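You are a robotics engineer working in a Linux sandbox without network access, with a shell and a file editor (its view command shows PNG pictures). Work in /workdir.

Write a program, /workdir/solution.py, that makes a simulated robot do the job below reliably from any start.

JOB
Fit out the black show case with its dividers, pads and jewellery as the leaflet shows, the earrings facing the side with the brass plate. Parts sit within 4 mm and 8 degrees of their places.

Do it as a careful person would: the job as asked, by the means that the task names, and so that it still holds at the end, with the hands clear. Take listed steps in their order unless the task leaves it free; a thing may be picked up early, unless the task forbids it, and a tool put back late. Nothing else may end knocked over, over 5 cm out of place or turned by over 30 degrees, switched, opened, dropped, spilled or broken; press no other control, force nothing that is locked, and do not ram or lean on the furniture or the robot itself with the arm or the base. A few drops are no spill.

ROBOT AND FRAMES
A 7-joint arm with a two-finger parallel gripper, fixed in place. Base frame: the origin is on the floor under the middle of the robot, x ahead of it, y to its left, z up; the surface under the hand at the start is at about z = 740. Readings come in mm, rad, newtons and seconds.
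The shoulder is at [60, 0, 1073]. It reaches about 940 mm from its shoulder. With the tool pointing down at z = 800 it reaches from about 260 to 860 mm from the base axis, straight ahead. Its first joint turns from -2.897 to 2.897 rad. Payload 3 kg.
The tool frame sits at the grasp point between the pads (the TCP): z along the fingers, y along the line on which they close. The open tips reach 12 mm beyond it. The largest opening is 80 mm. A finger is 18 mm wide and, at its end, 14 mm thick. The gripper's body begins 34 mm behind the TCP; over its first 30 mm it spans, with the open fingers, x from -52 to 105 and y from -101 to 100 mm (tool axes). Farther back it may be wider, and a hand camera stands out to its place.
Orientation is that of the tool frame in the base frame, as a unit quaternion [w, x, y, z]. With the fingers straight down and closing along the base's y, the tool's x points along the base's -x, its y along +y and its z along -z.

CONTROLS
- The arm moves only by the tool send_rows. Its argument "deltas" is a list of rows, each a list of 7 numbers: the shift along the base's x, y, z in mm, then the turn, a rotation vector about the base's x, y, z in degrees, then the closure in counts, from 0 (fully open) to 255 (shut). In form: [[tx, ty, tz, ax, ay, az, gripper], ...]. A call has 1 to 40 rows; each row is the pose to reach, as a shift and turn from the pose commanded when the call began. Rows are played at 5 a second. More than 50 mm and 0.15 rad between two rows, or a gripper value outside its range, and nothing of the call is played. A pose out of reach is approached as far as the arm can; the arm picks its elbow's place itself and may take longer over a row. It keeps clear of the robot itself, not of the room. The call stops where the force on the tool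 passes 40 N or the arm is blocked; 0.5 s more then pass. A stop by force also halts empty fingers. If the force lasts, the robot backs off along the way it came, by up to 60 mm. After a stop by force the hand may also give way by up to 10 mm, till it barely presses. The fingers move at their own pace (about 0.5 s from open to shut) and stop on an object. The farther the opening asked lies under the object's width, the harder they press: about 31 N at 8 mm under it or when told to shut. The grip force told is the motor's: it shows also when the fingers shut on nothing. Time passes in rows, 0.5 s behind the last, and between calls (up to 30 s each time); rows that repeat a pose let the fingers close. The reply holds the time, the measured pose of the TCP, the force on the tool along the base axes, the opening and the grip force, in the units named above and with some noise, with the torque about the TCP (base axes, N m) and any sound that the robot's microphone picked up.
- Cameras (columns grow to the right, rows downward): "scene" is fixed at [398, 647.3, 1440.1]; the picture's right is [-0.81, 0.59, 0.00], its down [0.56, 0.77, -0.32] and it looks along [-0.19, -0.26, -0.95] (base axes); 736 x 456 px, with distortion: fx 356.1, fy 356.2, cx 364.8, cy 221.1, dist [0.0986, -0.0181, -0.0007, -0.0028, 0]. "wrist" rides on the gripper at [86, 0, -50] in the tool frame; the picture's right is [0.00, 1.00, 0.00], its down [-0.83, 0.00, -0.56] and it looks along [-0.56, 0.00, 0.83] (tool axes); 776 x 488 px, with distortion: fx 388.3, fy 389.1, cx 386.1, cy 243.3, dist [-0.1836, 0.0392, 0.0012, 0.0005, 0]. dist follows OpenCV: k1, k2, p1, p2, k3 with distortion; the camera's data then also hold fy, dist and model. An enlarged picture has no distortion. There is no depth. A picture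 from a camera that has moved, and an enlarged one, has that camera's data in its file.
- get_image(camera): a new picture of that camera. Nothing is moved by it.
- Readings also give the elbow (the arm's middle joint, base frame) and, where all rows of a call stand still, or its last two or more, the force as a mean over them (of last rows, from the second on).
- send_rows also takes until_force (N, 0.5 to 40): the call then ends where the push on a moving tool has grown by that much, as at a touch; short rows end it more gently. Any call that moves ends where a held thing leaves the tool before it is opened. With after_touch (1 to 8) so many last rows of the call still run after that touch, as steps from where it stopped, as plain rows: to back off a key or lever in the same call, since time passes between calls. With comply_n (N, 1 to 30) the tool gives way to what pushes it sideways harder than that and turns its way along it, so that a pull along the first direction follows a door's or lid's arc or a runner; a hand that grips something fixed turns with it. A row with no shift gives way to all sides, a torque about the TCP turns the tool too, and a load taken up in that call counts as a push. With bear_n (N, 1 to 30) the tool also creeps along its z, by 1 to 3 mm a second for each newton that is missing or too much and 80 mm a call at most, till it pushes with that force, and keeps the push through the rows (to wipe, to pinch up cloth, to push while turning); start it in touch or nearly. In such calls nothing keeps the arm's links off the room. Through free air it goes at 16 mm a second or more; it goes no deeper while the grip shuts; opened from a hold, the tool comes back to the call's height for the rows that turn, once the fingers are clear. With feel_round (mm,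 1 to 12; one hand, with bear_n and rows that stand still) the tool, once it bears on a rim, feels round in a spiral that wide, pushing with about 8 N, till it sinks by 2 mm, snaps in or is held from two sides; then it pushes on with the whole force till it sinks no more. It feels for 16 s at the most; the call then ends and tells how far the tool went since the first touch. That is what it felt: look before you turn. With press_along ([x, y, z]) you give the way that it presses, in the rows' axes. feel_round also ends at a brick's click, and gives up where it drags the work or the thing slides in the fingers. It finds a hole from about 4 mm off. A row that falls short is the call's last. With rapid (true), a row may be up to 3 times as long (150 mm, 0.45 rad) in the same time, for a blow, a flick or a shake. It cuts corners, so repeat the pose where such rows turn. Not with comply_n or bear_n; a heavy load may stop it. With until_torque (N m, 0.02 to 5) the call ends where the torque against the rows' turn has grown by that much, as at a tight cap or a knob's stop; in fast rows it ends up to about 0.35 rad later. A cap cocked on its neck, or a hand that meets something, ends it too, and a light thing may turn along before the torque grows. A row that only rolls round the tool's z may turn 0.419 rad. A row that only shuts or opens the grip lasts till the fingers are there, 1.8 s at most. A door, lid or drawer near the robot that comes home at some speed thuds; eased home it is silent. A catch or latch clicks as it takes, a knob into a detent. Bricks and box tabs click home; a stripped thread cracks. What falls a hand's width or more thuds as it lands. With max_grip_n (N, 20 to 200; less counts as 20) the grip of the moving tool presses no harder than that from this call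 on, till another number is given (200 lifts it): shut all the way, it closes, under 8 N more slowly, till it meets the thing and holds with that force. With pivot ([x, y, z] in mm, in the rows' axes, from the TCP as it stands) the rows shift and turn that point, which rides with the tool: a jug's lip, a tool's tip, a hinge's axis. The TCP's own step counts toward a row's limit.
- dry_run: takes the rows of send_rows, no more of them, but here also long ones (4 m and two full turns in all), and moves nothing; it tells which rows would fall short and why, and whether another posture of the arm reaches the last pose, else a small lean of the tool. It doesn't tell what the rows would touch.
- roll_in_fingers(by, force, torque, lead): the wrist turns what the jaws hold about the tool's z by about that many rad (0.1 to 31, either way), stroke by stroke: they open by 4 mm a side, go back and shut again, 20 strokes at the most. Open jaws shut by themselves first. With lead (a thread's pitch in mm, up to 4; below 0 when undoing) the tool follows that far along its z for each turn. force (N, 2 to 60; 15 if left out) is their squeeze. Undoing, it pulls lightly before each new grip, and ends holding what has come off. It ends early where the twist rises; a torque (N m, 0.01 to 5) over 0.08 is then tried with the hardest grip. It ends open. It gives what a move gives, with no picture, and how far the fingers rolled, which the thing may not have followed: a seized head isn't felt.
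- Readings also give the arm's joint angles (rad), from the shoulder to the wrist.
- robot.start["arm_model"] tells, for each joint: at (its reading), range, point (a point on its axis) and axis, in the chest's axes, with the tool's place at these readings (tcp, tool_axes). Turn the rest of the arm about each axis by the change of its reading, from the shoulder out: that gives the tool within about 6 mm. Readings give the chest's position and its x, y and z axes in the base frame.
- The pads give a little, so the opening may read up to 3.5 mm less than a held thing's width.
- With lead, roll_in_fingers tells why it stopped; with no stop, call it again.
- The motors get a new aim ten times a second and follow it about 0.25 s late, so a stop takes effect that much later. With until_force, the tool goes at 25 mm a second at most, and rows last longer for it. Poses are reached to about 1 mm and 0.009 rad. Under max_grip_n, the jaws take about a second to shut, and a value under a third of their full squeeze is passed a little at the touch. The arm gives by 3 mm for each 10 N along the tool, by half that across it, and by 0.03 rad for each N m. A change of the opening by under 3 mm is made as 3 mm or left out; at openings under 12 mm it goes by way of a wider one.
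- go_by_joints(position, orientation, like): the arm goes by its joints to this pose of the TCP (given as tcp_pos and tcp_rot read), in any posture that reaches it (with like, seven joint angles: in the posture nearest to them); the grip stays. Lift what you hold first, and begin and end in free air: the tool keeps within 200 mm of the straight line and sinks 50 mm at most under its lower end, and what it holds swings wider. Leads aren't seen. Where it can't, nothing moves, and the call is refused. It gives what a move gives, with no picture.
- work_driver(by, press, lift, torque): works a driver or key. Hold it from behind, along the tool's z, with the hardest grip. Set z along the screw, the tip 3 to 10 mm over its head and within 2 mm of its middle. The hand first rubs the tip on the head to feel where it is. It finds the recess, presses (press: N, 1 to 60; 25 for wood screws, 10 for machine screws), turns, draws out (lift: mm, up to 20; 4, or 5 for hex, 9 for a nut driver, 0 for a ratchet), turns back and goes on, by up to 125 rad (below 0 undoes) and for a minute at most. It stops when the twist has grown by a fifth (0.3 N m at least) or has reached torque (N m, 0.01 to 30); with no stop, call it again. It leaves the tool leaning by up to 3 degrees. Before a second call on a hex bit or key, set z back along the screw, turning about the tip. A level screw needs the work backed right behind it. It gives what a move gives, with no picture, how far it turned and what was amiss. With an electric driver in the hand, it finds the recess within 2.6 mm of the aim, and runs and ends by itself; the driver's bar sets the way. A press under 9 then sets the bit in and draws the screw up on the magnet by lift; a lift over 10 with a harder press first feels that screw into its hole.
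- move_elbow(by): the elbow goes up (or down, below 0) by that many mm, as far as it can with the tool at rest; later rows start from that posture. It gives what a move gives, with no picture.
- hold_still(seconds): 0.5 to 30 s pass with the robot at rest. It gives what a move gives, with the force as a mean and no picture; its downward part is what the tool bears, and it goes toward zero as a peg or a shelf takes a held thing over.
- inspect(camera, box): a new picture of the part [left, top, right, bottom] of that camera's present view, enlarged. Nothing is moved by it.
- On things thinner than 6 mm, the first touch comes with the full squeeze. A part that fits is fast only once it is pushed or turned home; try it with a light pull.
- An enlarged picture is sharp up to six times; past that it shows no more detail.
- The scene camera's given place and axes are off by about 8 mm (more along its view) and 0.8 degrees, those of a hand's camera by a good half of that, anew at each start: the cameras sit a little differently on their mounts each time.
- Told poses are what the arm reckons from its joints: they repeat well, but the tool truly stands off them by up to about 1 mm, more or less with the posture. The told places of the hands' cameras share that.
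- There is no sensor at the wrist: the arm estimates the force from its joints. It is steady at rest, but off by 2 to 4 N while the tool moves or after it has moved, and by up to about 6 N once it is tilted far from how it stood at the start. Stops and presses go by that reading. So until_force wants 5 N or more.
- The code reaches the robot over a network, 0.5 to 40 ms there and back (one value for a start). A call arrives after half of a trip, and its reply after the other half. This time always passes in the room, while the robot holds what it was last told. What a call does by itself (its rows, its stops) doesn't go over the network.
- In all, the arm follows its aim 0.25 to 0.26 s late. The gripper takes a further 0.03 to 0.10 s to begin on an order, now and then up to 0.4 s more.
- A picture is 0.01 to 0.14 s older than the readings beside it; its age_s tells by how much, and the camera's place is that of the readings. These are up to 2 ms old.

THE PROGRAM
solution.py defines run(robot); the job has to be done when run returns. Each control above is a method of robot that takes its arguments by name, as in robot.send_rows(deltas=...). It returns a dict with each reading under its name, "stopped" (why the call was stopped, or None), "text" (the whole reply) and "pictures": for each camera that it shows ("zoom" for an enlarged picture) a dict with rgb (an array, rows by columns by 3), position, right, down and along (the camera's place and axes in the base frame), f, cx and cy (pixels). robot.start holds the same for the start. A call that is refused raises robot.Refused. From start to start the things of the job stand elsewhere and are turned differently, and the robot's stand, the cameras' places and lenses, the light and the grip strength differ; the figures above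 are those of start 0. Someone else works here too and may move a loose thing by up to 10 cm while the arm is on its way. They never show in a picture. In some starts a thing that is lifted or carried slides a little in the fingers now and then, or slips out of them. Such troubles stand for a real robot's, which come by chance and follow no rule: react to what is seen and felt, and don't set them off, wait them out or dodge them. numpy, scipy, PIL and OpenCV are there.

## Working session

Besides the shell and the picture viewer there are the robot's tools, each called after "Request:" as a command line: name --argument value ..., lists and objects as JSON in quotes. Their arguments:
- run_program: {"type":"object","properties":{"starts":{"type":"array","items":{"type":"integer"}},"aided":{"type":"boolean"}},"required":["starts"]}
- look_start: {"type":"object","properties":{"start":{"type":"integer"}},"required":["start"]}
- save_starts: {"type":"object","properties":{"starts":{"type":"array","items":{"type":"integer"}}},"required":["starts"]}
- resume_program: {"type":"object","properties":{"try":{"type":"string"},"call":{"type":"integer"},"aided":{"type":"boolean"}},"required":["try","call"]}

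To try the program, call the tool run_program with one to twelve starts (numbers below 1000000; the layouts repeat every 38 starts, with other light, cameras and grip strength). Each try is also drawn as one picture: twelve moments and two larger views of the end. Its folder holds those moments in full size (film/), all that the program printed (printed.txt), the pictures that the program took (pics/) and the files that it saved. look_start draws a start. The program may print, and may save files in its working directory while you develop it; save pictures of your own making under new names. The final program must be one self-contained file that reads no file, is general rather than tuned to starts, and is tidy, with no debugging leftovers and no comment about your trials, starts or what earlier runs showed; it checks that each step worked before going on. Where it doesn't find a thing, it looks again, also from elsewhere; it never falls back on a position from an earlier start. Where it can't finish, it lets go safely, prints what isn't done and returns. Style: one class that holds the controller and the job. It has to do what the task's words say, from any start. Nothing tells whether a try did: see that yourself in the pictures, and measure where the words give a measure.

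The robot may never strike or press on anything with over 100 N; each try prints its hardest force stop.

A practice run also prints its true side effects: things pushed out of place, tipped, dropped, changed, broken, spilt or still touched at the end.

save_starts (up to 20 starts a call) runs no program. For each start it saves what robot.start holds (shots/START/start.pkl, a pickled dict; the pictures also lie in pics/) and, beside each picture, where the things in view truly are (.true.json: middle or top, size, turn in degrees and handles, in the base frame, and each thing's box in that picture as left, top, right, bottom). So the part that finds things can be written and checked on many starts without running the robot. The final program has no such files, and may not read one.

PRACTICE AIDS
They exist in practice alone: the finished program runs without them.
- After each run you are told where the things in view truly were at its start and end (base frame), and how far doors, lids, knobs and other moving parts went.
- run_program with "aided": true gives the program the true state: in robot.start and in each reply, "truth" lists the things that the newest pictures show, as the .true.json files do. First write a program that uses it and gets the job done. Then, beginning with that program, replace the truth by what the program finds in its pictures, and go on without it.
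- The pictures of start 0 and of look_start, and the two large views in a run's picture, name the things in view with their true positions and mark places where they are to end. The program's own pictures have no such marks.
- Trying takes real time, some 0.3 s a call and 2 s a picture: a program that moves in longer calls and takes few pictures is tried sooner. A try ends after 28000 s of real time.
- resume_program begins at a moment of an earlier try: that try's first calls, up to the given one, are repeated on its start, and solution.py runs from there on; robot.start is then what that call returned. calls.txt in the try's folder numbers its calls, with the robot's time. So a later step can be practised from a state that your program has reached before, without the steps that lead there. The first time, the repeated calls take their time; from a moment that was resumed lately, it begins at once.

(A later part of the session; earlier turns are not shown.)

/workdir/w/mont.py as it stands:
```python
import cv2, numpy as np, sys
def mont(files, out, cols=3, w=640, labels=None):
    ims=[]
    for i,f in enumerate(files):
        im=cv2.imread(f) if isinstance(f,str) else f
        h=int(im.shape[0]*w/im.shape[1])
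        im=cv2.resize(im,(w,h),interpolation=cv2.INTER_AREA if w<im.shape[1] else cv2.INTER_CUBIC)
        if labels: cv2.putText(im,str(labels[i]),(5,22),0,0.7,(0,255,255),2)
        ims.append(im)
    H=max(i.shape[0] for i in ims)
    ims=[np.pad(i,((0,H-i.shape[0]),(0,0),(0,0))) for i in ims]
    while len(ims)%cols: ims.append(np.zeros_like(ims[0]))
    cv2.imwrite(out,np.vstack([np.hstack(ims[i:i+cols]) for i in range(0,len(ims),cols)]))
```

```bash
cd /workdir; cat src/d_find.py
```

```text
    # ------------------------------------------------------------ finding things

    def set_case(self, pose):
        self.case.pose = flat(*pose[:2, 3], self.table_z + BOARD_HEIGHT, heading(pose[:3, 0]))
        for part in self.parts:
            if part.seat is not None:
                part.pose = self.case.pose @ part.seat

    def sweep_for_case(self):
        """Looks along the table until the case shows clearly."""
        first, best = np.clip(self.facing, -0.2, 0.8), (None, 0.0)
        for side in first + np.array([0, -0.8, 0.8, -1.6, 1.6]):
            target = turn(UP * side) @ (560, 0, TABLE_Z + 30)
            view = self.view_of(target, 470, [side], (25, 32, 40))
            if view is not None:
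                best = max(best, find_case(view), key=lambda fit: fit[1])
                if best[1] > 0.75:
                    break
        return levelled(best[0]) if best[1] > 0.55 else None

    def measure_case(self):
        """Finds the case and the camera's true place on the hand. Returns the pictures it took."""
        case = self.sweep_for_case()
        if case is None:
            return None
        outward = heading(case[:3, 3] - self.shoulder)
        skew = wrapped(heading(case[:3, 0]) - outward, np.pi / 2)
        self.facing, self.middle = outward + (skew if abs(skew) < 25 * DEG else 0), case[:3, 3]
        # Until it is found, the leaflet is taken to stand close behind the case.
        self.leaflet.pose = flat(*case[:2, 3], TABLE_Z, self.facing - np.pi / 2) @ flat(0, 225, 0)
        near = [self.view_of(carry(case, (0, 0, CASE_HEIGHT)), 250, self.facing + np.array(yaws) * DEG, slants)
                for yaws, slants in (((-90, -75, -60), (25, 34)), ((0,), (48, 54, 60)),
                                     ((90, 75), (25, 34)), ((170, 150, 130), (15, 5, 0)))]
        near, overhead = [view for view in near if view is not None], self.survey(SURVEY)
        if len(near) < 2 or len(overhead) < 2:
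            return None
        sightings = [find_case(view, [case])[0] for view in (*near, overhead[0])]
        mount, case, support = calibrate(near + overhead, sightings, self.told_mount)
        if support < 0.7:
            return None
        self.mount, self.case.pose, self.table_z = mount, case, case[2, 3] - BOARD_HEIGHT
        for view in near + overhead:
            view.camera = view.tool @ mount
        self.balance_colours(near, overhead)
        return near, overhead

    def balance_colours(self, near, overhead):
        """Takes the light's cast out of the pictures, going by the cloth round the case."""
        around = [(x, y, 0) for x, y in product(range(-400, 401, 10), range(-200, 201, 10))]
        colours = colours_at(overhead, carry(self.case.pose, around), self.solids())
        match = tint(colours, "cloth")
        gain = np.float32(CLOTH / np.median(colours[match >= match.max() / 2], 0))
        self.gain = self.gain * gain
        for view in near + overhead:
            view.image = view.image * gain

    def find_plate(self, views):
        """Turns the case's axes so that the brass plate is at -y."""
        plate = np.array([(x, -CASE_OUTER[1] - 0.6, z) for x, z in product(range(-20, 21, 4), (12, 15, 18))])
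        sides = [self.case.pose, self.case.pose @ flat(0, 0, 0, np.pi)]
        for more in (None, *sides):
            if more is not None:
                yaws = heading(more[:3, 1]) + np.array([0, 25, -25, 50, -50]) * DEG
                view = self.view_of(carry(more, (0, -CASE_OUTER[1], 24)), 150, yaws, (45, 35, 25, 15))
                views = [] if view is None else [view]
            for side in sides:
                facing = [view for view in views if unit(carry(inverse(side), view.camera[:3, 3]) - plate[0])[1] < -0.2]
                colours = colours_at(facing, carry(side, plate), self.solids())
                if len(colours) > 10 and np.median(tint(colours, "brass")) > 0.5:
                    self.case.pose = side
                    return True
        return False

    def survey(self, places):
        """Pictures from above these places, given from where the case first stood."""
        frame = flat(*self.middle, self.facing - np.pi / 2)
        views = [self.view_of(carry(frame, (x, y, 0)), 400, [self.facing], range(22, 60, 4), self.things)
                 for x, y in places]
        return [view for view in views if view is not None]

    def spot(self, views):
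        """Seeks all the missing things in the pictures, the large ones first and strays last."""
        finders = {"board": self.find_board, "leaflet": self.find_leaflet, "long": self.find_divider,
                   "short": self.find_divider, "card": self.find_card}
        missing = [item for item in self.things if item.pose is None and item is not self.held]
        for item in sorted(missing, key=lambda item: (item.astray, {"bangle": 1, "ring": 2}.get(item.form.kind, 0))):
            if views and (item is self.board or self.board.pose is not None):
                item.pose = finders.get(item.form.kind, self.find_loose)(item, views)
                if item.astray and item.form.thin:
                    item.pose = self.find_loose(item, views)

    def blockers(self, item):
        return self.solids([item, self.board], 0.3)

    def find_board(self, item, views):
        places = [place for view in views
                  for place in search(view, BOARD, self.table_z, item.colour, 1, self.blockers(item))]
        pose, support = best_fit(views, BOARD, [pose for _, pose in places], (8, 8, 0.3, 0.001, 0.001, 0.02),
                                 (8, 4, 2), self.blockers(item), draws=500)
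        return alike(BOARD, pose, flat(0, 0, 0, self.facing - np.pi / 2)) if support > 0.42 else None

    def find_leaflet(self, item, views):
        pose = self.board.pose @ flat(0, BOARD.half[1] + 140, 0)
        for spread, reaches in (((90, 50, 0.5, 0.001, 0.001, 0.3), (32, 16, 8, 4, 2)),
                                ((20, 12, 1, 0.005, 0.001, 0.05), (12, 8, 4, 2))):
            pose, support = best_fit(views, LEAFLET, [pose], spread, reaches, self.blockers(item), draws=4000)
        return pose if support > 0.45 else None

    def find_divider(self, item, views):
        if self.divider_holder.pose is None:
            return None
        slots = [self.divider_holder.pose @ flat(0, y, 5) for y in (-35, 0, 35)]
        slots = [slot for slot in slots if self.is_free(item, slot)]
        if not slots:
            return None
        pose, support = best_fit(views, item.form, slots, (15, 3, 1, 0.02, 0.003, 0.03), (6, 4, 2),
                                 self.blockers(item), draws=800)
        return pose if support > 0.45 and self.coloured(item, pose, views) else None

    def along_slot(self, item, views, slot, heights):
        """The pose along a slot at which a card would show most of its colour at these heights."""
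        points = np.array([(x, 0, z) for x, z in product(range(-22, 23, 4), heights)])
        poses = [slot @ pose_of((x, 0, 0), turn([lean, 0, 0]))
                 for x, lean in product(range(-110, 111, 4), (0.09, -0.09))]
        return max(poses, key=lambda pose: tint(colours_at(views, carry(pose, points)), item.colour).sum())

    def find_card(self, item, views):
        if self.card_holder.pose is None:
            return None
        slot = alike(CARD_HOLDER, self.card_holder.pose, self.board.pose) @ flat(0, 0, 4)
        pose, support = best_fit(views, CARD, [self.along_slot(item, views, slot, (52, 56, 60))],
                                 (4, 1, 1, 0.08, 0.01, 0.02), (6, 4, 2), self.blockers(item))
        if support < 0.4 or not self.coloured(item, pose, views):
            return None
        # Earrings on the side in view hide much of the card's own colour.
        body = carry(pose, list(product(np.linspace(-17.6, 17.6, 12), [0], (22, 30, 38))))
        colours = colours_at(views, body, self.blockers(item))
        bare = len(colours) > 10 and tint(colours, item.colour).mean() > 0.85
        front_in_view = carry(inverse(pose), views[0].camera[:3, 3])[1] < 0
        return pose @ flat(0, 0, 0, np.pi if bare == front_in_view else 0)

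    def likely_places(self, item, views):
        """Poses near which a thing may be, the most likely first; a stray may lie higher up, or flat."""
        ways = [(item.form, np.eye(4), BOARD_HEIGHT)]
        if item.astray:
            ways += [(item.form, np.eye(4), BOARD_HEIGHT + floor) for floor in (CASE_HEIGHT, 14)[:2 - item.form.thin]]
        if item.astray and item.form.thin:
            ways += [(*laid_flat(item.form), BOARD_HEIGHT + floor) for floor in (0, 14, CASE_HEIGHT)]
        colour, places = item.colour if item.form.turns else None, []
        for view, (form, within, floor) in product(views, ways):
            key = form.kind, colour, floor
            if key not in view.places:
                view.places[key] = search(view, form, self.table_z + floor, colour, 6, self.blockers(item))
            places += [(score - 0.4 * (form is CARD), pose @ within) for score, pose in view.places[key]]
        first = [] if item.pose is None else [item.pose]
        if item.form is CARD:
            slots = [self.case.pose @ STEPS[-3].seat, *[self.card_holder.pose] * (self.card_holder.pose is not None)]
            first += [self.along_slot(item, views, slot, (36, 42, 48, 54)) for slot in slots]
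        elif item.astray:
            first += [self.case.pose @ step.seat for step in STEPS if suits(item, step)]
        return first + [pose for _, pose in sorted(places, key=lambda place: -place[0])]

    def find_loose(self, item, views):
        """Tries the most likely places of a thing on the board or near it."""
        doubt, tried, best = 15 if item.form is CARD_HOLDER else 8 if item.astray else 5, [], (None, 0.35)
        for pose in self.likely_places(item, views):
            middle = carry(pose, item.form.middle)
            if len(tried) == 5 + 7 * item.astray or best[1] > (0.85 if item.form.thin else 0.6):
                break
            if (self.beyond_board(middle) < 160 and self.is_free(item, pose)
                    and all(np.linalg.norm(middle - other) > 10 for other in tried)):
                tried.append(middle)
                pose, support = max((self.settle(item, start, views, doubt) for start in mistakable(item.form, pose)),
                                    key=lambda fit: fit[1])
                if support > best[1] and self.is_free(item, pose) and self.coloured(item, pose, views):
                    best = pose, support
        return best[0]

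    def beyond_board(self, point):
        return (np.abs(carry(inverse(self.board.pose), point)[:2]) - BOARD.half).max()

    def is_free(self, item, pose):
        """Whether a thing could be there: beside the others or, if it is a stray, on top of them."""
        middle = carry(pose, item.form.middle)
        others = [other for other in (self.case, self.leaflet, self.card_holder, *self.parts)
                  if other is not item and other.pose is not None]
        if item.astray:
            core = carry(pose, item.form.outline[:, :3] * (1, not item.form.thin, 0.5))
            needed = 0.5 if item.form.height == DIVIDER_HEIGHT else -1
            return np.median(gaps(core, self.solids([item, self.board]))) > needed and all(
                np.linalg.norm(middle - carry(other.pose, other.form.middle)) > 8
                for other in others if other.form is item.form)
        return all((np.abs(carry(inverse(other.pose), middle) - other.form.middle)
                    > (*other.form.half + 3, other.form.height / 2 + 30)).any() for other in others)

    def coloured(self, item, pose, views):
        """Whether the pictures show the thing's own colour there."""
        form = item.form
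        if form is CARD:
            points = np.array([(x, 0, z) for x, z in product(range(-20, 21, 4), (53, 59))])
        elif form.turns:
            lying = form.thin and tilt_of(pose) > 30 * DEG
            points = form.outline[:, :3] * (*np.maximum(1 - 5 / form.half, 0), 0.5 if lying else 1)
        else:
            rim, bore = np.split(form.outline[:, :3], 2)
            points = np.vstack([(rim + bore) / 2, bore - 3 * UP])
        colours = colours_at(views, carry(pose, points), self.blockers(item))
        if len(colours) < 5:
            return False
        if form.turns:
            return tint(colours, item.colour).mean() > 0.3
        return item.colour == max(("gold", "silver"), key=lambda metal: tint(colours, metal).mean())

    def resting(self, item, pose):
        """The ways a thing may lie near a pose: on the board, on the table, aslant on the step between
        the two or, if it is a stray, on top of something."""
        form, board = item.form, self.board.pose
        middle, yaw = carry(pose, form.middle), heading(pose[:3, 0])
        local = carry(inverse(board), middle)[:2]
        axis = (np.abs(local) - BOARD.half).argmax()
        beyond, outward = abs(local[axis]) - BOARD.half[axis], board[:3, axis] * np.sign(local[axis])
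        radius = np.abs(outward @ turn(UP * yaw))[:2] @ form.half if form.turns else form.half[0]
        ways = [(BOARD_HEIGHT, 0.0)] * int(beyond < 8) + [(0.0, 0.0)] * int(beyond > radius - 8)
        if -8 < beyond < radius + 10:
            ways += [(BOARD_HEIGHT / k, np.arcsin(BOARD_HEIGHT / (k * radius))) for k in (1.25, 1.7)]
        if item.astray:
            under = floor_under(carry(pose, 0.8 * form.outline[:, :3]), self.solids([item, self.board]))
            ways += [(under - self.table_z, 0.0)] * int(under > self.table_z)
        poses = []
        for height, slope in ways:
            axes = turn(np.cross(UP, outward) * slope) @ turn(UP * yaw)
            poses.append(pose_of((*(middle - axes @ form.middle)[:2], self.table_z + height), axes))
        return poses

    def squared(self, item, pose):
        """The pose near this one in which a divider or card lies flat, or stands, on what is under its middle."""
        form, axis = item.form, 1 if abs(pose[2, 1]) > 0.7 else 2
        side, middle = np.sign(pose[2, axis]), carry(pose, form.middle)
        axes = turn(swing(pose[:3, axis], side * UP)) @ pose[:3, :3]
        core = middle + 0.5 * (form.edges[:, :3] - form.middle) @ axes.T
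        floor = max(self.table_z, floor_under(core, self.solids([item])))
        height = form.height / 2 if axis == 2 else form.half[1] + 3 * (form is CARD and side > 0)
        return pose_of((*middle[:2], floor + height) - axes @ form.middle, axes)

    def unrest(self, item, pose):
        """How far a thing at a pose would hang in the air or be sunk into something."""
        points = carry(pose, item.form.edges[:, :3] * (0.97, 1, 1))
        return abs(min(gap(points, self.solids([item])), points[:, 2].min() - self.table_z))

    def settle(self, item, pose, views, doubt):
        """Fits a thing that lies within about doubt of a pose; the plainer way to lie is preferred."""
        form, blockers, fits = item.form, self.blockers(item), []

        def attempt(start, spread, draws, favour):
            fit, support = best_fit(views, form, [start], spread, (8, 4, 2), blockers, draws=draws)
            shown, whole = (sum(len(visible_edges(view, form, fit, solids)) for view in views)
                            for solids in (blockers, ()))
            favour -= 0.03 * np.clip(self.unrest(item, fit) - 2 - 2 * (form is CARD), 0, 6) if item.astray else 0
            fits.append((fit, support * min(1, shown / (0.4 * whole + 1)) + favour))

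        if form.thin:
            attempt(pose, (doubt, doubt / 2, 1, 0.05, 0.005, doubt / 2 / form.half[0]), 2000, 0.0)
        if item.astray:
            levers = np.maximum(np.roll((*form.half, form.height / 2), 1), np.roll((*form.half, form.height / 2), 2))
            sways = np.minimum(1.5 * doubt / levers, 0.45) * (1, 1, 1 if form.turns else 1e-3)
            attempt(pose, (doubt, doubt, doubt, *sways), int(2500 * doubt), -0.05)
            pose = fits[-1][0] if fits[-1][1] > 0.4 else pose
        if form.thin and abs(pose[2, 1]) > 0.9:
            spread = (doubt, 1.5 if form is CARD else 0.5, doubt, 0.004, 0.08, 0.004)
            attempt(self.squared(item, pose), spread, 3000, 0.03)
        if form.thin and item.astray and abs(pose[2, 2]) > 0.8:
            attempt(self.squared(item, pose), (doubt, doubt, 0.7, 0.08, 0.004, 0.05), 3000, 0.02)
        for start in [] if form.thin else self.resting(item, pose):
            spin, sway = min(doubt, 4) / form.half.max() if form.turns else 1e-3, 0.3 * tilt_of(start)
            if sway < 0.004:
                attempt(start, (doubt, doubt, 0.5, 0.004, 0.004, spin), 1000, 0.03)
            else:
                attempt(start, (doubt, doubt, 2, sway, sway, spin), 3000, 0.0)
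        return max(fits, key=lambda fit: fit[1])

    def take_stock(self):
        """Finds the loose things anew; what doesn't show stays where it was thought to be."""
        views = self.survey(SURVEY)
        loose = [item for item in self.things[3:] if item.seat is None and item is not self.held]
        former = [item.pose for item in loose]
        for item in loose:
            item.pose = None
        self.spot(views)
        for item, pose in zip(loose, former):
            if item.pose is None and pose is not None and self.is_free(item, pose):
                item.pose = pose

    def look_round(self, point):
        """Seeks what is missing in pictures of a point from three sides."""
        target = (*point[:2], self.table_z + 20)
        views = [self.view_of(target, 330, self.facing + np.array(yaws) * DEG, slants, self.things)
                 for yaws, slants in (((170, 140), (20, 10, 0)), ((50, 70, 30, 90), range(22, 60, 6)),
                                      ((-40, -20, -60), range(22, 60, 6)))]
        self.spot([view for view in views[::-1] if view is not None])

    def lose(self, item):
        """Forgets where a thing is; if a divider or card has gone from its holder, that is in doubt too."""
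        if item.pose is not None:
            item.last = carry(item.pose, item.form.middle)
        for holder, forms in ((self.divider_holder, (LONG, SHORT)), (self.card_holder, (CARD,))):
            if item is holder or not item.astray and any(item.form is form for form in forms):
                for other in self.things:
                    if other is holder or other.seat is None and any(other.form is form for form in forms):
                        other.pose = None
        item.pose, item.seat, item.astray = None, None, item is not self.card_holder

    def close_view(self, item, side=0.0):
        """A picture of a thing from near by; dividers and cards are seen from their sides."""
        form = item.form
        yaws = self.facing + np.array([0, -30, 30, -60, 60, 90]) * DEG
        standing = form.thin and abs(item.pose[2, 1]) < 0.7
        slants = (46, 54, 62, 38, 30) if standing else (30, 38, 46, 54, 62, 20, 10)
        if form.thin:
            skew = wrapped(heading(item.pose[:3, 1 if standing else 2]) - self.facing, np.pi)
            yaws = self.facing + skew + np.array([0, -25, 25, 180, -50, 50]) * DEG
        return self.view_of(carry(item.pose, form.middle), 150 + 1.1 * form.half.max(), yaws + side, slants,
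                            [item] if item.seat is None and not item.astray else self.things)

    def refit(self, item, views, doubt):
        """Measures a thing anew and tells whether it is still about where it was."""
        pose, support = self.settle(item, item.pose, views, doubt)
        if support < 0.45 or not self.coloured(item, pose, views[:1]):
            return False
        item.pose = pose
        return True

    def right_way_up(self, item, views):
        """Turns a divider's pose over if the pictures show its notches on the other side."""
        def contrast(pose):
            sights = [[colours_at([view], carry(pose, np.add([point], (x, 0, 0)))) for x in (0, -7, 7)]
                      for view, point in product(views, NOTCHES[item.form.kind])]
            return sum(np.linalg.norm(notch - (left + right) / 2) for notch, left, right in sights
                       if len(notch) and len(left) and len(right)) * (2 + pose[2, 2])

        item.pose = max(item.pose, item.pose @ upended(item.form), key=contrast)

    def right_way_round(self, item, views):
        """Turns a card's pose the way its earrings show; one on its face has toppled towards the robot."""
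        def hues(view, pose, y, heights):
            points = carry(pose, list(product((-12.5, 12.5), [y], heights)))
            return np.diff(np.log(colours_at([view], points, self.blockers(item)) + 0.02))

        def likelihood(pose):
            score = 8 * (pose[2, 2] > 0.7) - 0.4 * pose[:3, 2] @ self.board.pose[:3, 1]
            for view in views:
                front = -np.sign(carry(inverse(pose), view.camera[:3, 3])[1])
                own, marks = hues(view, pose, 0, (6, 9, 56, 59)), hues(view, pose, -2.5 * front, (27, 35, 45, 48))
                if len(own):
                    score += front * np.sum((np.linalg.norm(marks - np.median(own, 0), axis=1) > 0.15) - 0.3)
            return score

        item.pose = max((pose @ flat(0, 0, 0, yaw) for pose in (item.pose, item.pose @ upended(CARD))
                         for yaw in (0, np.pi)), key=likelihood)

    def examine(self, item):
        """Measures a thing from near by, a stray from both sides, and returns the pictures.

        If it has gone, it is sought where it last was, then all over the board, then round the board.
        """
        for search_for_it in (lambda: None, lambda: item.last is None or self.look_round(item.last),
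                              self.take_stock, lambda: self.spot(self.survey(WIDER_SURVEY)), self.take_stock):
            search_for_it()
            if item.pose is not None:
                views = [self.close_view(item, side) for side in (135 * DEG, 0)[not item.astray:]]
                views = [view for view in views[::-1] if view is not None]
                if not views:
                    self.retreat()
                elif self.refit(item, views, 7 if item.astray else 4):
                    if item.astray and item.form.thin:
                        (self.right_way_round if item.form is CARD else self.right_way_up)(item, views)
                    return views
            self.lose(item)
        return None

    def held_solids(self, view):
        return [placed(solid, view.tool @ self.hold, 1.0) for solid in self.held.form.solids] if self.held else []

    def refit_case(self, view):
        """Measures the case, with the dividers that are in it, and returns its pose as this view shows it."""
        dividers = [part for part in self.parts if part.seat is not None and part.form.height == DIVIDER_HEIGHT]
        form = joined(CASE, [(part.form, part.seat) for part in dividers])
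        blockers = self.solids([self.case, self.board, *dividers], 0.3) + self.held_solids(view)
        (pose, support), moved = (
            best_fit([view], form, [self.case.pose], (doubt, doubt, 0.3, 0.002, 0.002, doubt / 150),
                     (4 + doubt, 4, 2), blockers, draws=400 * doubt) for doubt in (1, 4))
        if moved[1] > support + 0.05:
            pose, support = moved
        if support < 0.55:
            return None
        self.set_case(pose)
        return pose

    def seek_case(self):
        """Finds the case again after it has been moved."""
        for shift in (0, -150, 150):
            target = carry(self.case.pose, (shift, 0, CASE_HEIGHT))
            view = self.view_of(target, 400, [self.facing], range(22, 60, 4), self.things)
            if view is not None:
                pose, support = find_case(view, [self.case.pose], self.held_solids(view))
                if support > 0.5:
                    self.set_case(alike(CASE, pose, self.case.pose))
                    return self.refit_case(view) is not None
        return False
```

```bash
cd /workdir; grep -n -i -E "teal|seat" runs/040_start315/dev.txt | tail -50 | cut -c1-200; cat w/lib.py
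```

```text
14:      seat [ 0.   -0.04  0.01] 1.97 0.986
15:   check_seat pale wood long long/pale wood -> True case:0.96 case:0.96 long:0.99 long:0.99  v15
39:      seat [ 0.    0.12 -0.16] 1.43 0.991
40:   check_seat pale wood short short/pale wood -> True case:0.90 case:0.89 shor:0.99 shor:0.99  v32
60:      seat [ 0.    0.46 -0.49] 1.32 0.985
61:   check_seat pale wood short short/pale wood -> True case:0.91 case:0.91 shor:0.99 shor:0.99  v43
72:      seat [-0.39 -0.08 -0.57] 0.625 0.899
73:   check_seat cream cream/cream -> True case:0.92 case:0.92 crea:0.90 crea:0.90  v49
86:      seat [ 0.2   0.36 -0.36] 0.519 0.933
87:   check_seat cream cream/cream -> True case:0.91 case:0.91 crea:0.93 crea:0.93  v56
102:      seat [-0.63 -0.48 -0.37] 0.994 0.898
103:   check_seat cream cream/cream -> True case:0.91 case:0.91 crea:0.90 crea:0.92  v64
116:      seat [ 0.21 -0.03 -0.07] 0.372 0.885
117:   check_seat blue blue/blue -> True case:0.92 case:0.92 blue:0.89 blue:0.89  v71
130:      seat [0.25 0.2  0.05] 0.243 0.745
131:   check_seat red red/red -> True case:0.88 case:0.88 red:0.75 red:0.75  v78
145:      seat [ 0.13 -0.15 -0.53] 0.339 0.846
146:   check_seat blue blue/blue -> True case:0.90 case:0.90 blue:0.85 blue:0.85  v85
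157:      seat [ 0.11 -1.6  -0.8 ] 2.74 0.758
158:   check_seat silver bangle bangle/silver -> True case:0.90 case:0.90 bang:0.70 bang:0.76  v90
169:      seat [0.43 0.46 0.02] 0.298 0.943
170:   check_seat gold ring ring/gold -> True case:0.91 case:0.91 ring:0.94 ring:0.91  v95
184:      seat [ 0.08 -0.31  0.15] 2.44 0.774
185:   check_seat gold bangle bangle/gold -> True case:0.90 case:0.90 bang:0.77 bang:0.78  v101
240:      seat [-0.37 -0.09  0.26] 0.0411 0.936
241:   check_seat silver ring ring/silver -> True case:0.88 case:0.88 ring:0.94 ring:0.94  v114
288:      seat [-1.55 -1.72 -0.33] 5.5 0.939
289:   check_seat black card card/black -> True case:0.94 case:0.94 card:0.94 card:0.94  v137
290:== step 14 card/teal call 758 t 1159 real 1726
292:   take teal card plan(c0.6 lean 0/0 yaw -88/-89 open 22) -> True card:0.91 open 1.4 v143
293:DROP teal card row 6 at [ 745.8 -260.8  880.4] call 794
295:   line_up card/teal P(0.0 0.0 0.0 y-0.00 t0.0) -> None   v143
296:   put_in card/teal plan(c0.6 lean 0/0 yaw -88/-89 open 22) -> False   v143
298:  STRAY teal card found [ 745.71 -316.46  749.  ] tilt 90 board [164.  84.   9.] truth ([746.0, -316.0, 752.0], -89.0, 90, [749.0, 754.0])
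299:   take teal card plan(c1.7 lean 0/17 yaw 91/1 open 44) -> True card:0.88 card:0.88 card:0.88 open 31.1 v149
301:   lean_on_holder teal card card/teal -> True divi:0.94 card:0.88 card:0.88 card:0.88  v149
303:  STRAY teal card found [500.86 -94.66 758.44] tilt 73 board [ -63. -156.   19.] truth ([501.0, -94.0, 761.0], -179.0, 72, [749.0, 773.0])
304:   take teal card plan(c9.5 lean 24/0 yaw -179/-89 open 22) -> True  open 1.4 v151
318:   put_in card/teal plan(c9.5 lean 24/0 yaw -179/-89 open 22) -> True card:0.68 case:0.92 case:0.92 card:0.68 case:0.93 case:0.93  v155
319:      seat [ 2.38 -2.94 -0.74] 1.12 0.617
320:      seat [-1.31 -0.62 -0.76] 4.95 0.558
321:   check_seat teal card card/teal -> True card:0.43 card:0.62 case:0.89 case:0.89 card:0.56 card:0.57  v157
356:      seat [-0.75 -1.71 -0.07] 4.8 0.918
357:   check_seat pink card card/pink -> True case:0.92 case:0.92 card:0.92 card:0.92  v173
import pickle,sys,numpy as np
_src=''.join(open('/workdir/src/'+f).read() for f in sorted(__import__('os').listdir('/workdir/src')) if f.endswith('.py'))
exec(compile(_src,'/workdir/w/_all.py','exec'),globals())
open('/workdir/w/_all.py','w').write(_src)
sys.path.insert(0,'/workdir/w')
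from mont import mont
np.set_printoptions(precision=2,suppress=True,linewidth=170)
def load(path):
    d=pickle.load(open(path,'rb'))
    for v in d['views'].values(): v.image=v.image.astype(np.float32)/255; v.places={}; v.field=edge_field(v.image,.8)
    return d
def bgr(view): return np.ascontiguousarray((view.image[...,::-1]*255).clip(0,255).astype(np.uint8))
def draw(view,items,scale=2,blockers=(),up=True,crop=None):
    im=cv2.resize(bgr(view),None,fx=scale,fy=scale,interpolation=cv2.INTER_CUBIC)
    allp=[]
    for it in items:
        form,pose=it[:2]; col=it[2] if len(it)>2 else (0,255,0)
        e=visible_edges(view,form,pose,blockers)
        if not len(e): continue
        px=(project(view,carry(inverse(view.camera)@pose,e[:,:3]))+.5)*scale-.5; allp.append(px)
        for p in px: cv2.circle(im,(int(round(p[0]*16)),int(round(p[1]*16))),14,col,-1,cv2.LINE_AA,4)
    if crop and allp:
        a=np.vstack(allp); c=(a.min(0)+a.max(0))/2; h=max((a.max(0)-a.min(0)).max()/2+crop*scale,20)
        im=cv2.getRectSubPix(im,(int(2*h),int(2*h)),(float(c[0]),float(c[1])))
    return np.ascontiguousarray(im[::-1,::-1]) if up else im
def loadc(s):
    import glob
    p=sorted(glob.glob(f'/workdir/runs/01[01]_start{s}/data.pkl'))[-1]
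    d=load(p); m,cs=pickle.load(open(p.replace('data','cal'),'rb'))
    for v in d['views'].values(): v.camera=v.tool@m
    if np.cos(heading(cs[:3,1])-heading(cs[:3,3]))<0: cs=cs@flat(0,0,0,np.pi)
    d['cal']=m; d['case']=cs
    return d
SETS=(13,17,38,41,42,44,49,54,60,62,64,70)
class FakeRobot:
    class Refused(Exception): pass
    def __init__(s): s.start=pickle.load(open('/workdir/shots/0/start.pkl','rb'))
    def dry_run(s,**k): return {'text':'every row is in reach'}
def fitter(d):
    f=ShowCaseFitter(FakeRobot()); f.mount=d['cal']; f.case.pose=d['case']; f.table_z=d['case'][2,3]-9; f.facing=heading(d['case'][:3,1]); return f
def compare(f,T):
    o=''
    for it in f.things:
        if it.pose is None: o+=' MISSING:'+it.name; continue
        c=carry(it.pose,(0,0,it.form.height/2)); key={'long':'long','short':'short','cream':'cream','blue':'blue','red':'red '}.get(it.form.kind,it.form.kind)
        ts=[t for t in T if key in t['name'].replace('earring','') and (it.form.turns in(2,4) or it.colour in t['name'])]
        if not ts or it in f.things[:5]: continue
        t=min(ts,key=lambda t:np.linalg.norm(c-t['centre'])); e=c-t['centre']+[0,0,.7]
        dy=(heading(it.pose[:3,0])/DEG-t['yaw']); m=360/it.form.turns if it.form.turns else 1e-9; dy=(dy+m/2)%m-m/2
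        dt=tilt_of(it.pose)/DEG-t['tilt']
        if np.linalg.norm(e)>1.8 or abs(dy)>1.5 or abs(dt)>2.5: o+=' [%s %s y%.1f t%.0f/%d]'%(it.name,e.round(1),dy,tilt_of(it.pose)/DEG,t['tilt'])
    return o
def ortho(view,frame,half,step):
    u,v=np.meshgrid(*[np.arange(-h,h+step/2,step) for h in half])
    c=sample(view.image,project(view,carry(inverse(view.camera)@frame,np.stack([u,v,0*u],-1))),cv2.INTER_CUBIC)
    return np.ascontiguousarray((c[::-1,:,::-1]*255).clip(0,255).astype(np.uint8))
def grid(im,half,step,every=10):
    for t in range(-int(half[0])//every*every,int(half[0])+1,every):
        x=int((t+half[0])/step); cv2.line(im,(x,0),(x,8 if t%50 else 20),(0,255,255)); cv2.line(im,(x,im.shape[0]-(8 if t%50 else 20)),(x,im.shape[0]),(0,255,255))
    for t in range(-int(half[1])//every*every,int(half[1])+1,every):
        y=int((half[1]-t)/step); cv2.line(im,(0,y),(8 if t%50 else 20,y),(0,255,255)); cv2.line(im,(im.shape[1]-(8 if t%50 else 20),y),(im.shape[1],y),(0,255,255))
    return im
FORMS={f.kind:f for f in (CASE,LONG,SHORT,CREAM,BLUE,RED,RING,BANGLE,CARD,DIVIDER_HOLDER,CARD_HOLDER,BOARD,LEAFLET)}
class Log:
    def __init__(s,run):
        s.d=pickle.load(open(f'/workdir/runs/{run}/log.pkl','rb')); s.c={}
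        s.gain=s.d['views'][-1]['state'].get('gain')
        if s.gain is None:
            s.gain=np.ones(3,np.float32); b=[v for v,k,p,su in s.d['fits'] if k=='board']
            if b:
                f=s.fitter(b[0][-1]+1); vs=[s.view(n) for n in b[0]]
                for v in vs: v.camera=v.tool@f.mount
                for it in f.things[1:]: it.pose=None
                f.balance_colours([],vs); s.gain=f.gain; s.c={}
    def view(s,n):
        if n not in s.c:
            r=s.d['views'][n]; im=cv2.imdecode(r['jpg'],1)[...,::-1].astype(np.float32)/255*s.gain
            s.c[n]=SimpleNamespace(image=im,field=edge_field(im,.8),places={},n=n,**{k:r[k] for k in ('tool','camera','focal','centre','dist','fingers')})
        return s.c[n]
    def fits(s,n): return [(FORMS[k],p,su) for vs,k,p,su in s.d['fits'] if vs[-1]==n]
    def fitter(s,n):
        f=ShowCaseFitter(FakeRobot()); d=s.d['views'][n]['state']
        f.mount,f.told_mount,f.aim,f.grip,f.table_z,f.middle,f.facing,f.hold,f.holder_home=[d[k] for k in 'mount told aim grip table_z middle facing hold home'.split()]
        for x,(p,q) in zip(f.things,d['poses']): x.pose,x.seat=p,q
        for x,(p,q) in zip(f.things,d.get('astray',[])): x.astray,x.last=p,q
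        f.held=None if d['held'] is None else f.things[d['held']]; f.tool=s.d['views'][n]['tool']; f.dev=lambda *a:None; f.gripped=d.get('gripped')
        return f
    def show(s,n,scale=1,crop=None,kinds=None):
        cols=[(0,255,0),(0,0,255),(255,255,0),(255,0,255)]
        F=[f for f in s.fits(n) if kinds is None or f[0].kind in kinds]
        return draw(s.view(n),[(f,p,cols[i%4]) for i,(f,p,su) in enumerate(F)],scale,crop=crop)
```

```bash
cd /workdir; sed -n 304,358p runs/040_start315/dev.txt | cut -c1-220; cat w/show.py; OMP_NUM_THREADS=1 python w/show.py 040_start315 155,156,157,173 2 776
```

```text
   take teal card plan(c9.5 lean 24/0 yaw -179/-89 open 22) -> True  open 1.4 v151
      held 0.676 0.676 P(0.0 0.1 -0.0 y0.35 t0.1) P(0.0 0.1 -0.0 y0.35 t0.1)
      pad 0.751 [-0.44 -0.49 -0.15]
      miss [  0.59   0.8  -32.16   0.6    0.66 -32.29]
      held 0.668 0.668 P(0.0 0.2 -0.0 y0.34 t0.1) P(0.0 0.2 -0.0 y0.34 t0.1)
      pad 0.79 [-0.54 -0.54 -0.61]
      miss [-0.16  0.66 -0.33 -0.15  0.59 -0.45]
      held 0.676 0.676 P(0.0 0.2 -0.0 y0.34 t0.1) P(0.0 0.2 -0.0 y0.34 t0.1)
      pad 0.772 [-0.47 -0.52 -0.55]
      miss [-0.21  0.8  -0.16 -0.2   0.69 -0.29]
      held 0.677 0.677 P(-0.0 0.2 -0.0 y0.34 t0.1) P(-0.0 0.2 -0.0 y0.34 t0.1)
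      pad 0.837 [-0.46 -0.57 -0.59]
      miss [-0.21  0.29 -0.09 -0.21  0.19 -0.23]
      insert None 0.96 [-2.7  0.4  4.8]
   put_in card/teal plan(c9.5 lean 24/0 yaw -179/-89 open 22) -> True card:0.68 case:0.92 case:0.92 card:0.68 case:0.93 case:0.93  v155
      seat [ 2.38 -2.94 -0.74] 1.12 0.617
      seat [-1.31 -0.62 -0.76] 4.95 0.558
   check_seat teal card card/teal -> True card:0.43 card:0.62 case:0.89 case:0.89 card:0.56 card:0.57  v157
== step 15 card/pink call 901 t 1369 real 1971
   take pink card plan(c0.8 lean 0/0 yaw 92/91 open 22) -> True card:0.85 open 1.4 v159
DROP pink card row 2 at [ 639.5 -518.6  898.2] call 913
   travel P(760.8 -71.9 881.5 y-88.77 t180.0) -> False   v159
   line_up card/pink P(0.0 0.0 0.0 y0.00 t0.0) -> None   v159
   put_in card/pink plan(c0.8 lean 0/0 yaw 92/91 open 22) -> False   v159
      elbow -72.9
      elbow -38.8 P(631.9 -518.5 899.5 y-43.57 t175.2) P(631.5 -517.7 898.7 y-43.51 t175.4)
  STRAY pink card found [ 636.65 -518.95  783.91] tilt 5 board [364. -29.  45.] truth ([636.0, -519.0, 785.0], -88.0, 6, [753.0, 817.0])
   take pink card plan(c0.7 lean 0/0 yaw 92/91 open 22) -> True card:0.78 card:0.79 card:0.35 open 1.4 v165
      held 0.666 0.666 P(-0.0 0.2 -0.0 y0.04 t0.0) P(-0.0 0.2 -0.0 y0.04 t0.0)
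      pad 0.892 [-0.62 -0.11 -0.53]
      miss [ -0.91   0.89 -32.76  -0.91   1.01 -32.75]
      held 0.637 0.637 P(-0.0 0.2 -0.0 y0.06 t0.0) P(-0.0 0.2 -0.0 y0.06 t0.0)
      pad 0.921 [-0.5  -0.09 -0.53]
      miss [-0.27  0.39 -0.55 -0.27  0.48 -0.56]
      held 0.644 0.644 P(-0.0 0.1 -0.0 y0.07 t0.1) P(-0.0 0.1 -0.0 y0.07 t0.1)
      pad 0.929 [-0.62 -0.11 -0.57]
      miss [-0.53  0.26 -0.28 -0.54  0.42 -0.3 ]
      held 0.607 0.607 P(-0.0 0.1 -0.0 y0.10 t0.1) P(-0.0 0.1 -0.0 y0.10 t0.1)
      pad 0.934 [-0.58 -0.1  -0.47]
      miss [-0.37  0.22 -0.07 -0.37  0.28 -0.11]
      held 0.55 0.55 P(-0.0 0.2 -0.0 y0.09 t0.1) P(-0.0 0.2 -0.0 y0.09 t0.1)
      pad 0.909 [-0.71 -0.06 -0.63]
      miss [-0.83 -0.11  0.07 -0.82 -0.37  0.03]
      held 0.621 0.621 P(-0.0 0.1 -0.0 y0.06 t0.0) P(-0.0 0.1 -0.0 y0.06 t0.0)
      pad 0.898 [-0.43 -0.05 -0.54]
      miss [ 0.03 -0.5   0.27  0.03 -0.58  0.21]
      held 0.607 0.607 P(-0.0 0.1 -0.0 y0.10 t0.0) P(-0.0 0.1 -0.0 y0.10 t0.0)
      pad 0.905 [-0.69 -0.09 -0.52]
      miss [-0.27 -0.44  0.39 -0.27 -0.34  0.34]
   ! call 966 stopped in row 19: touch F [-0.6, 0.5, 2.4] open 1.4 at [762.0, -72.4, 828.0] 
      insert None 0.0368 [-0.6  0.5  2.4]
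   put_in card/pink plan(c0.7 lean 0/0 yaw 92/91 open 22) -> True card:0.62 case:0.87 case:0.87 card:0.61 case:0.88 case:0.88  v172
      seat [-0.75 -1.71 -0.07] 4.8 0.918
   check_seat pink card card/pink -> True case:0.92 case:0.92 card:0.92 card:0.92  v173
   take wood card holder plan(c2.2 lean 0/0 yaw 92/91 open 48) -> True card:0.83 open 35.6 v175
import sys; sys.path.insert(0,'/workdir/w')
from lib import *
L=Log(sys.argv[1]); ns=[int(x) for x in sys.argv[2].split(',')]; cols=int(sys.argv[3]) if len(sys.argv)>3 else 2; w=int(sys.argv[4]) if len(sys.argv)>4 else 776
mont([L.show(n,1) for n in ns],'/workdir/w/m.png',cols,w,ns)
```

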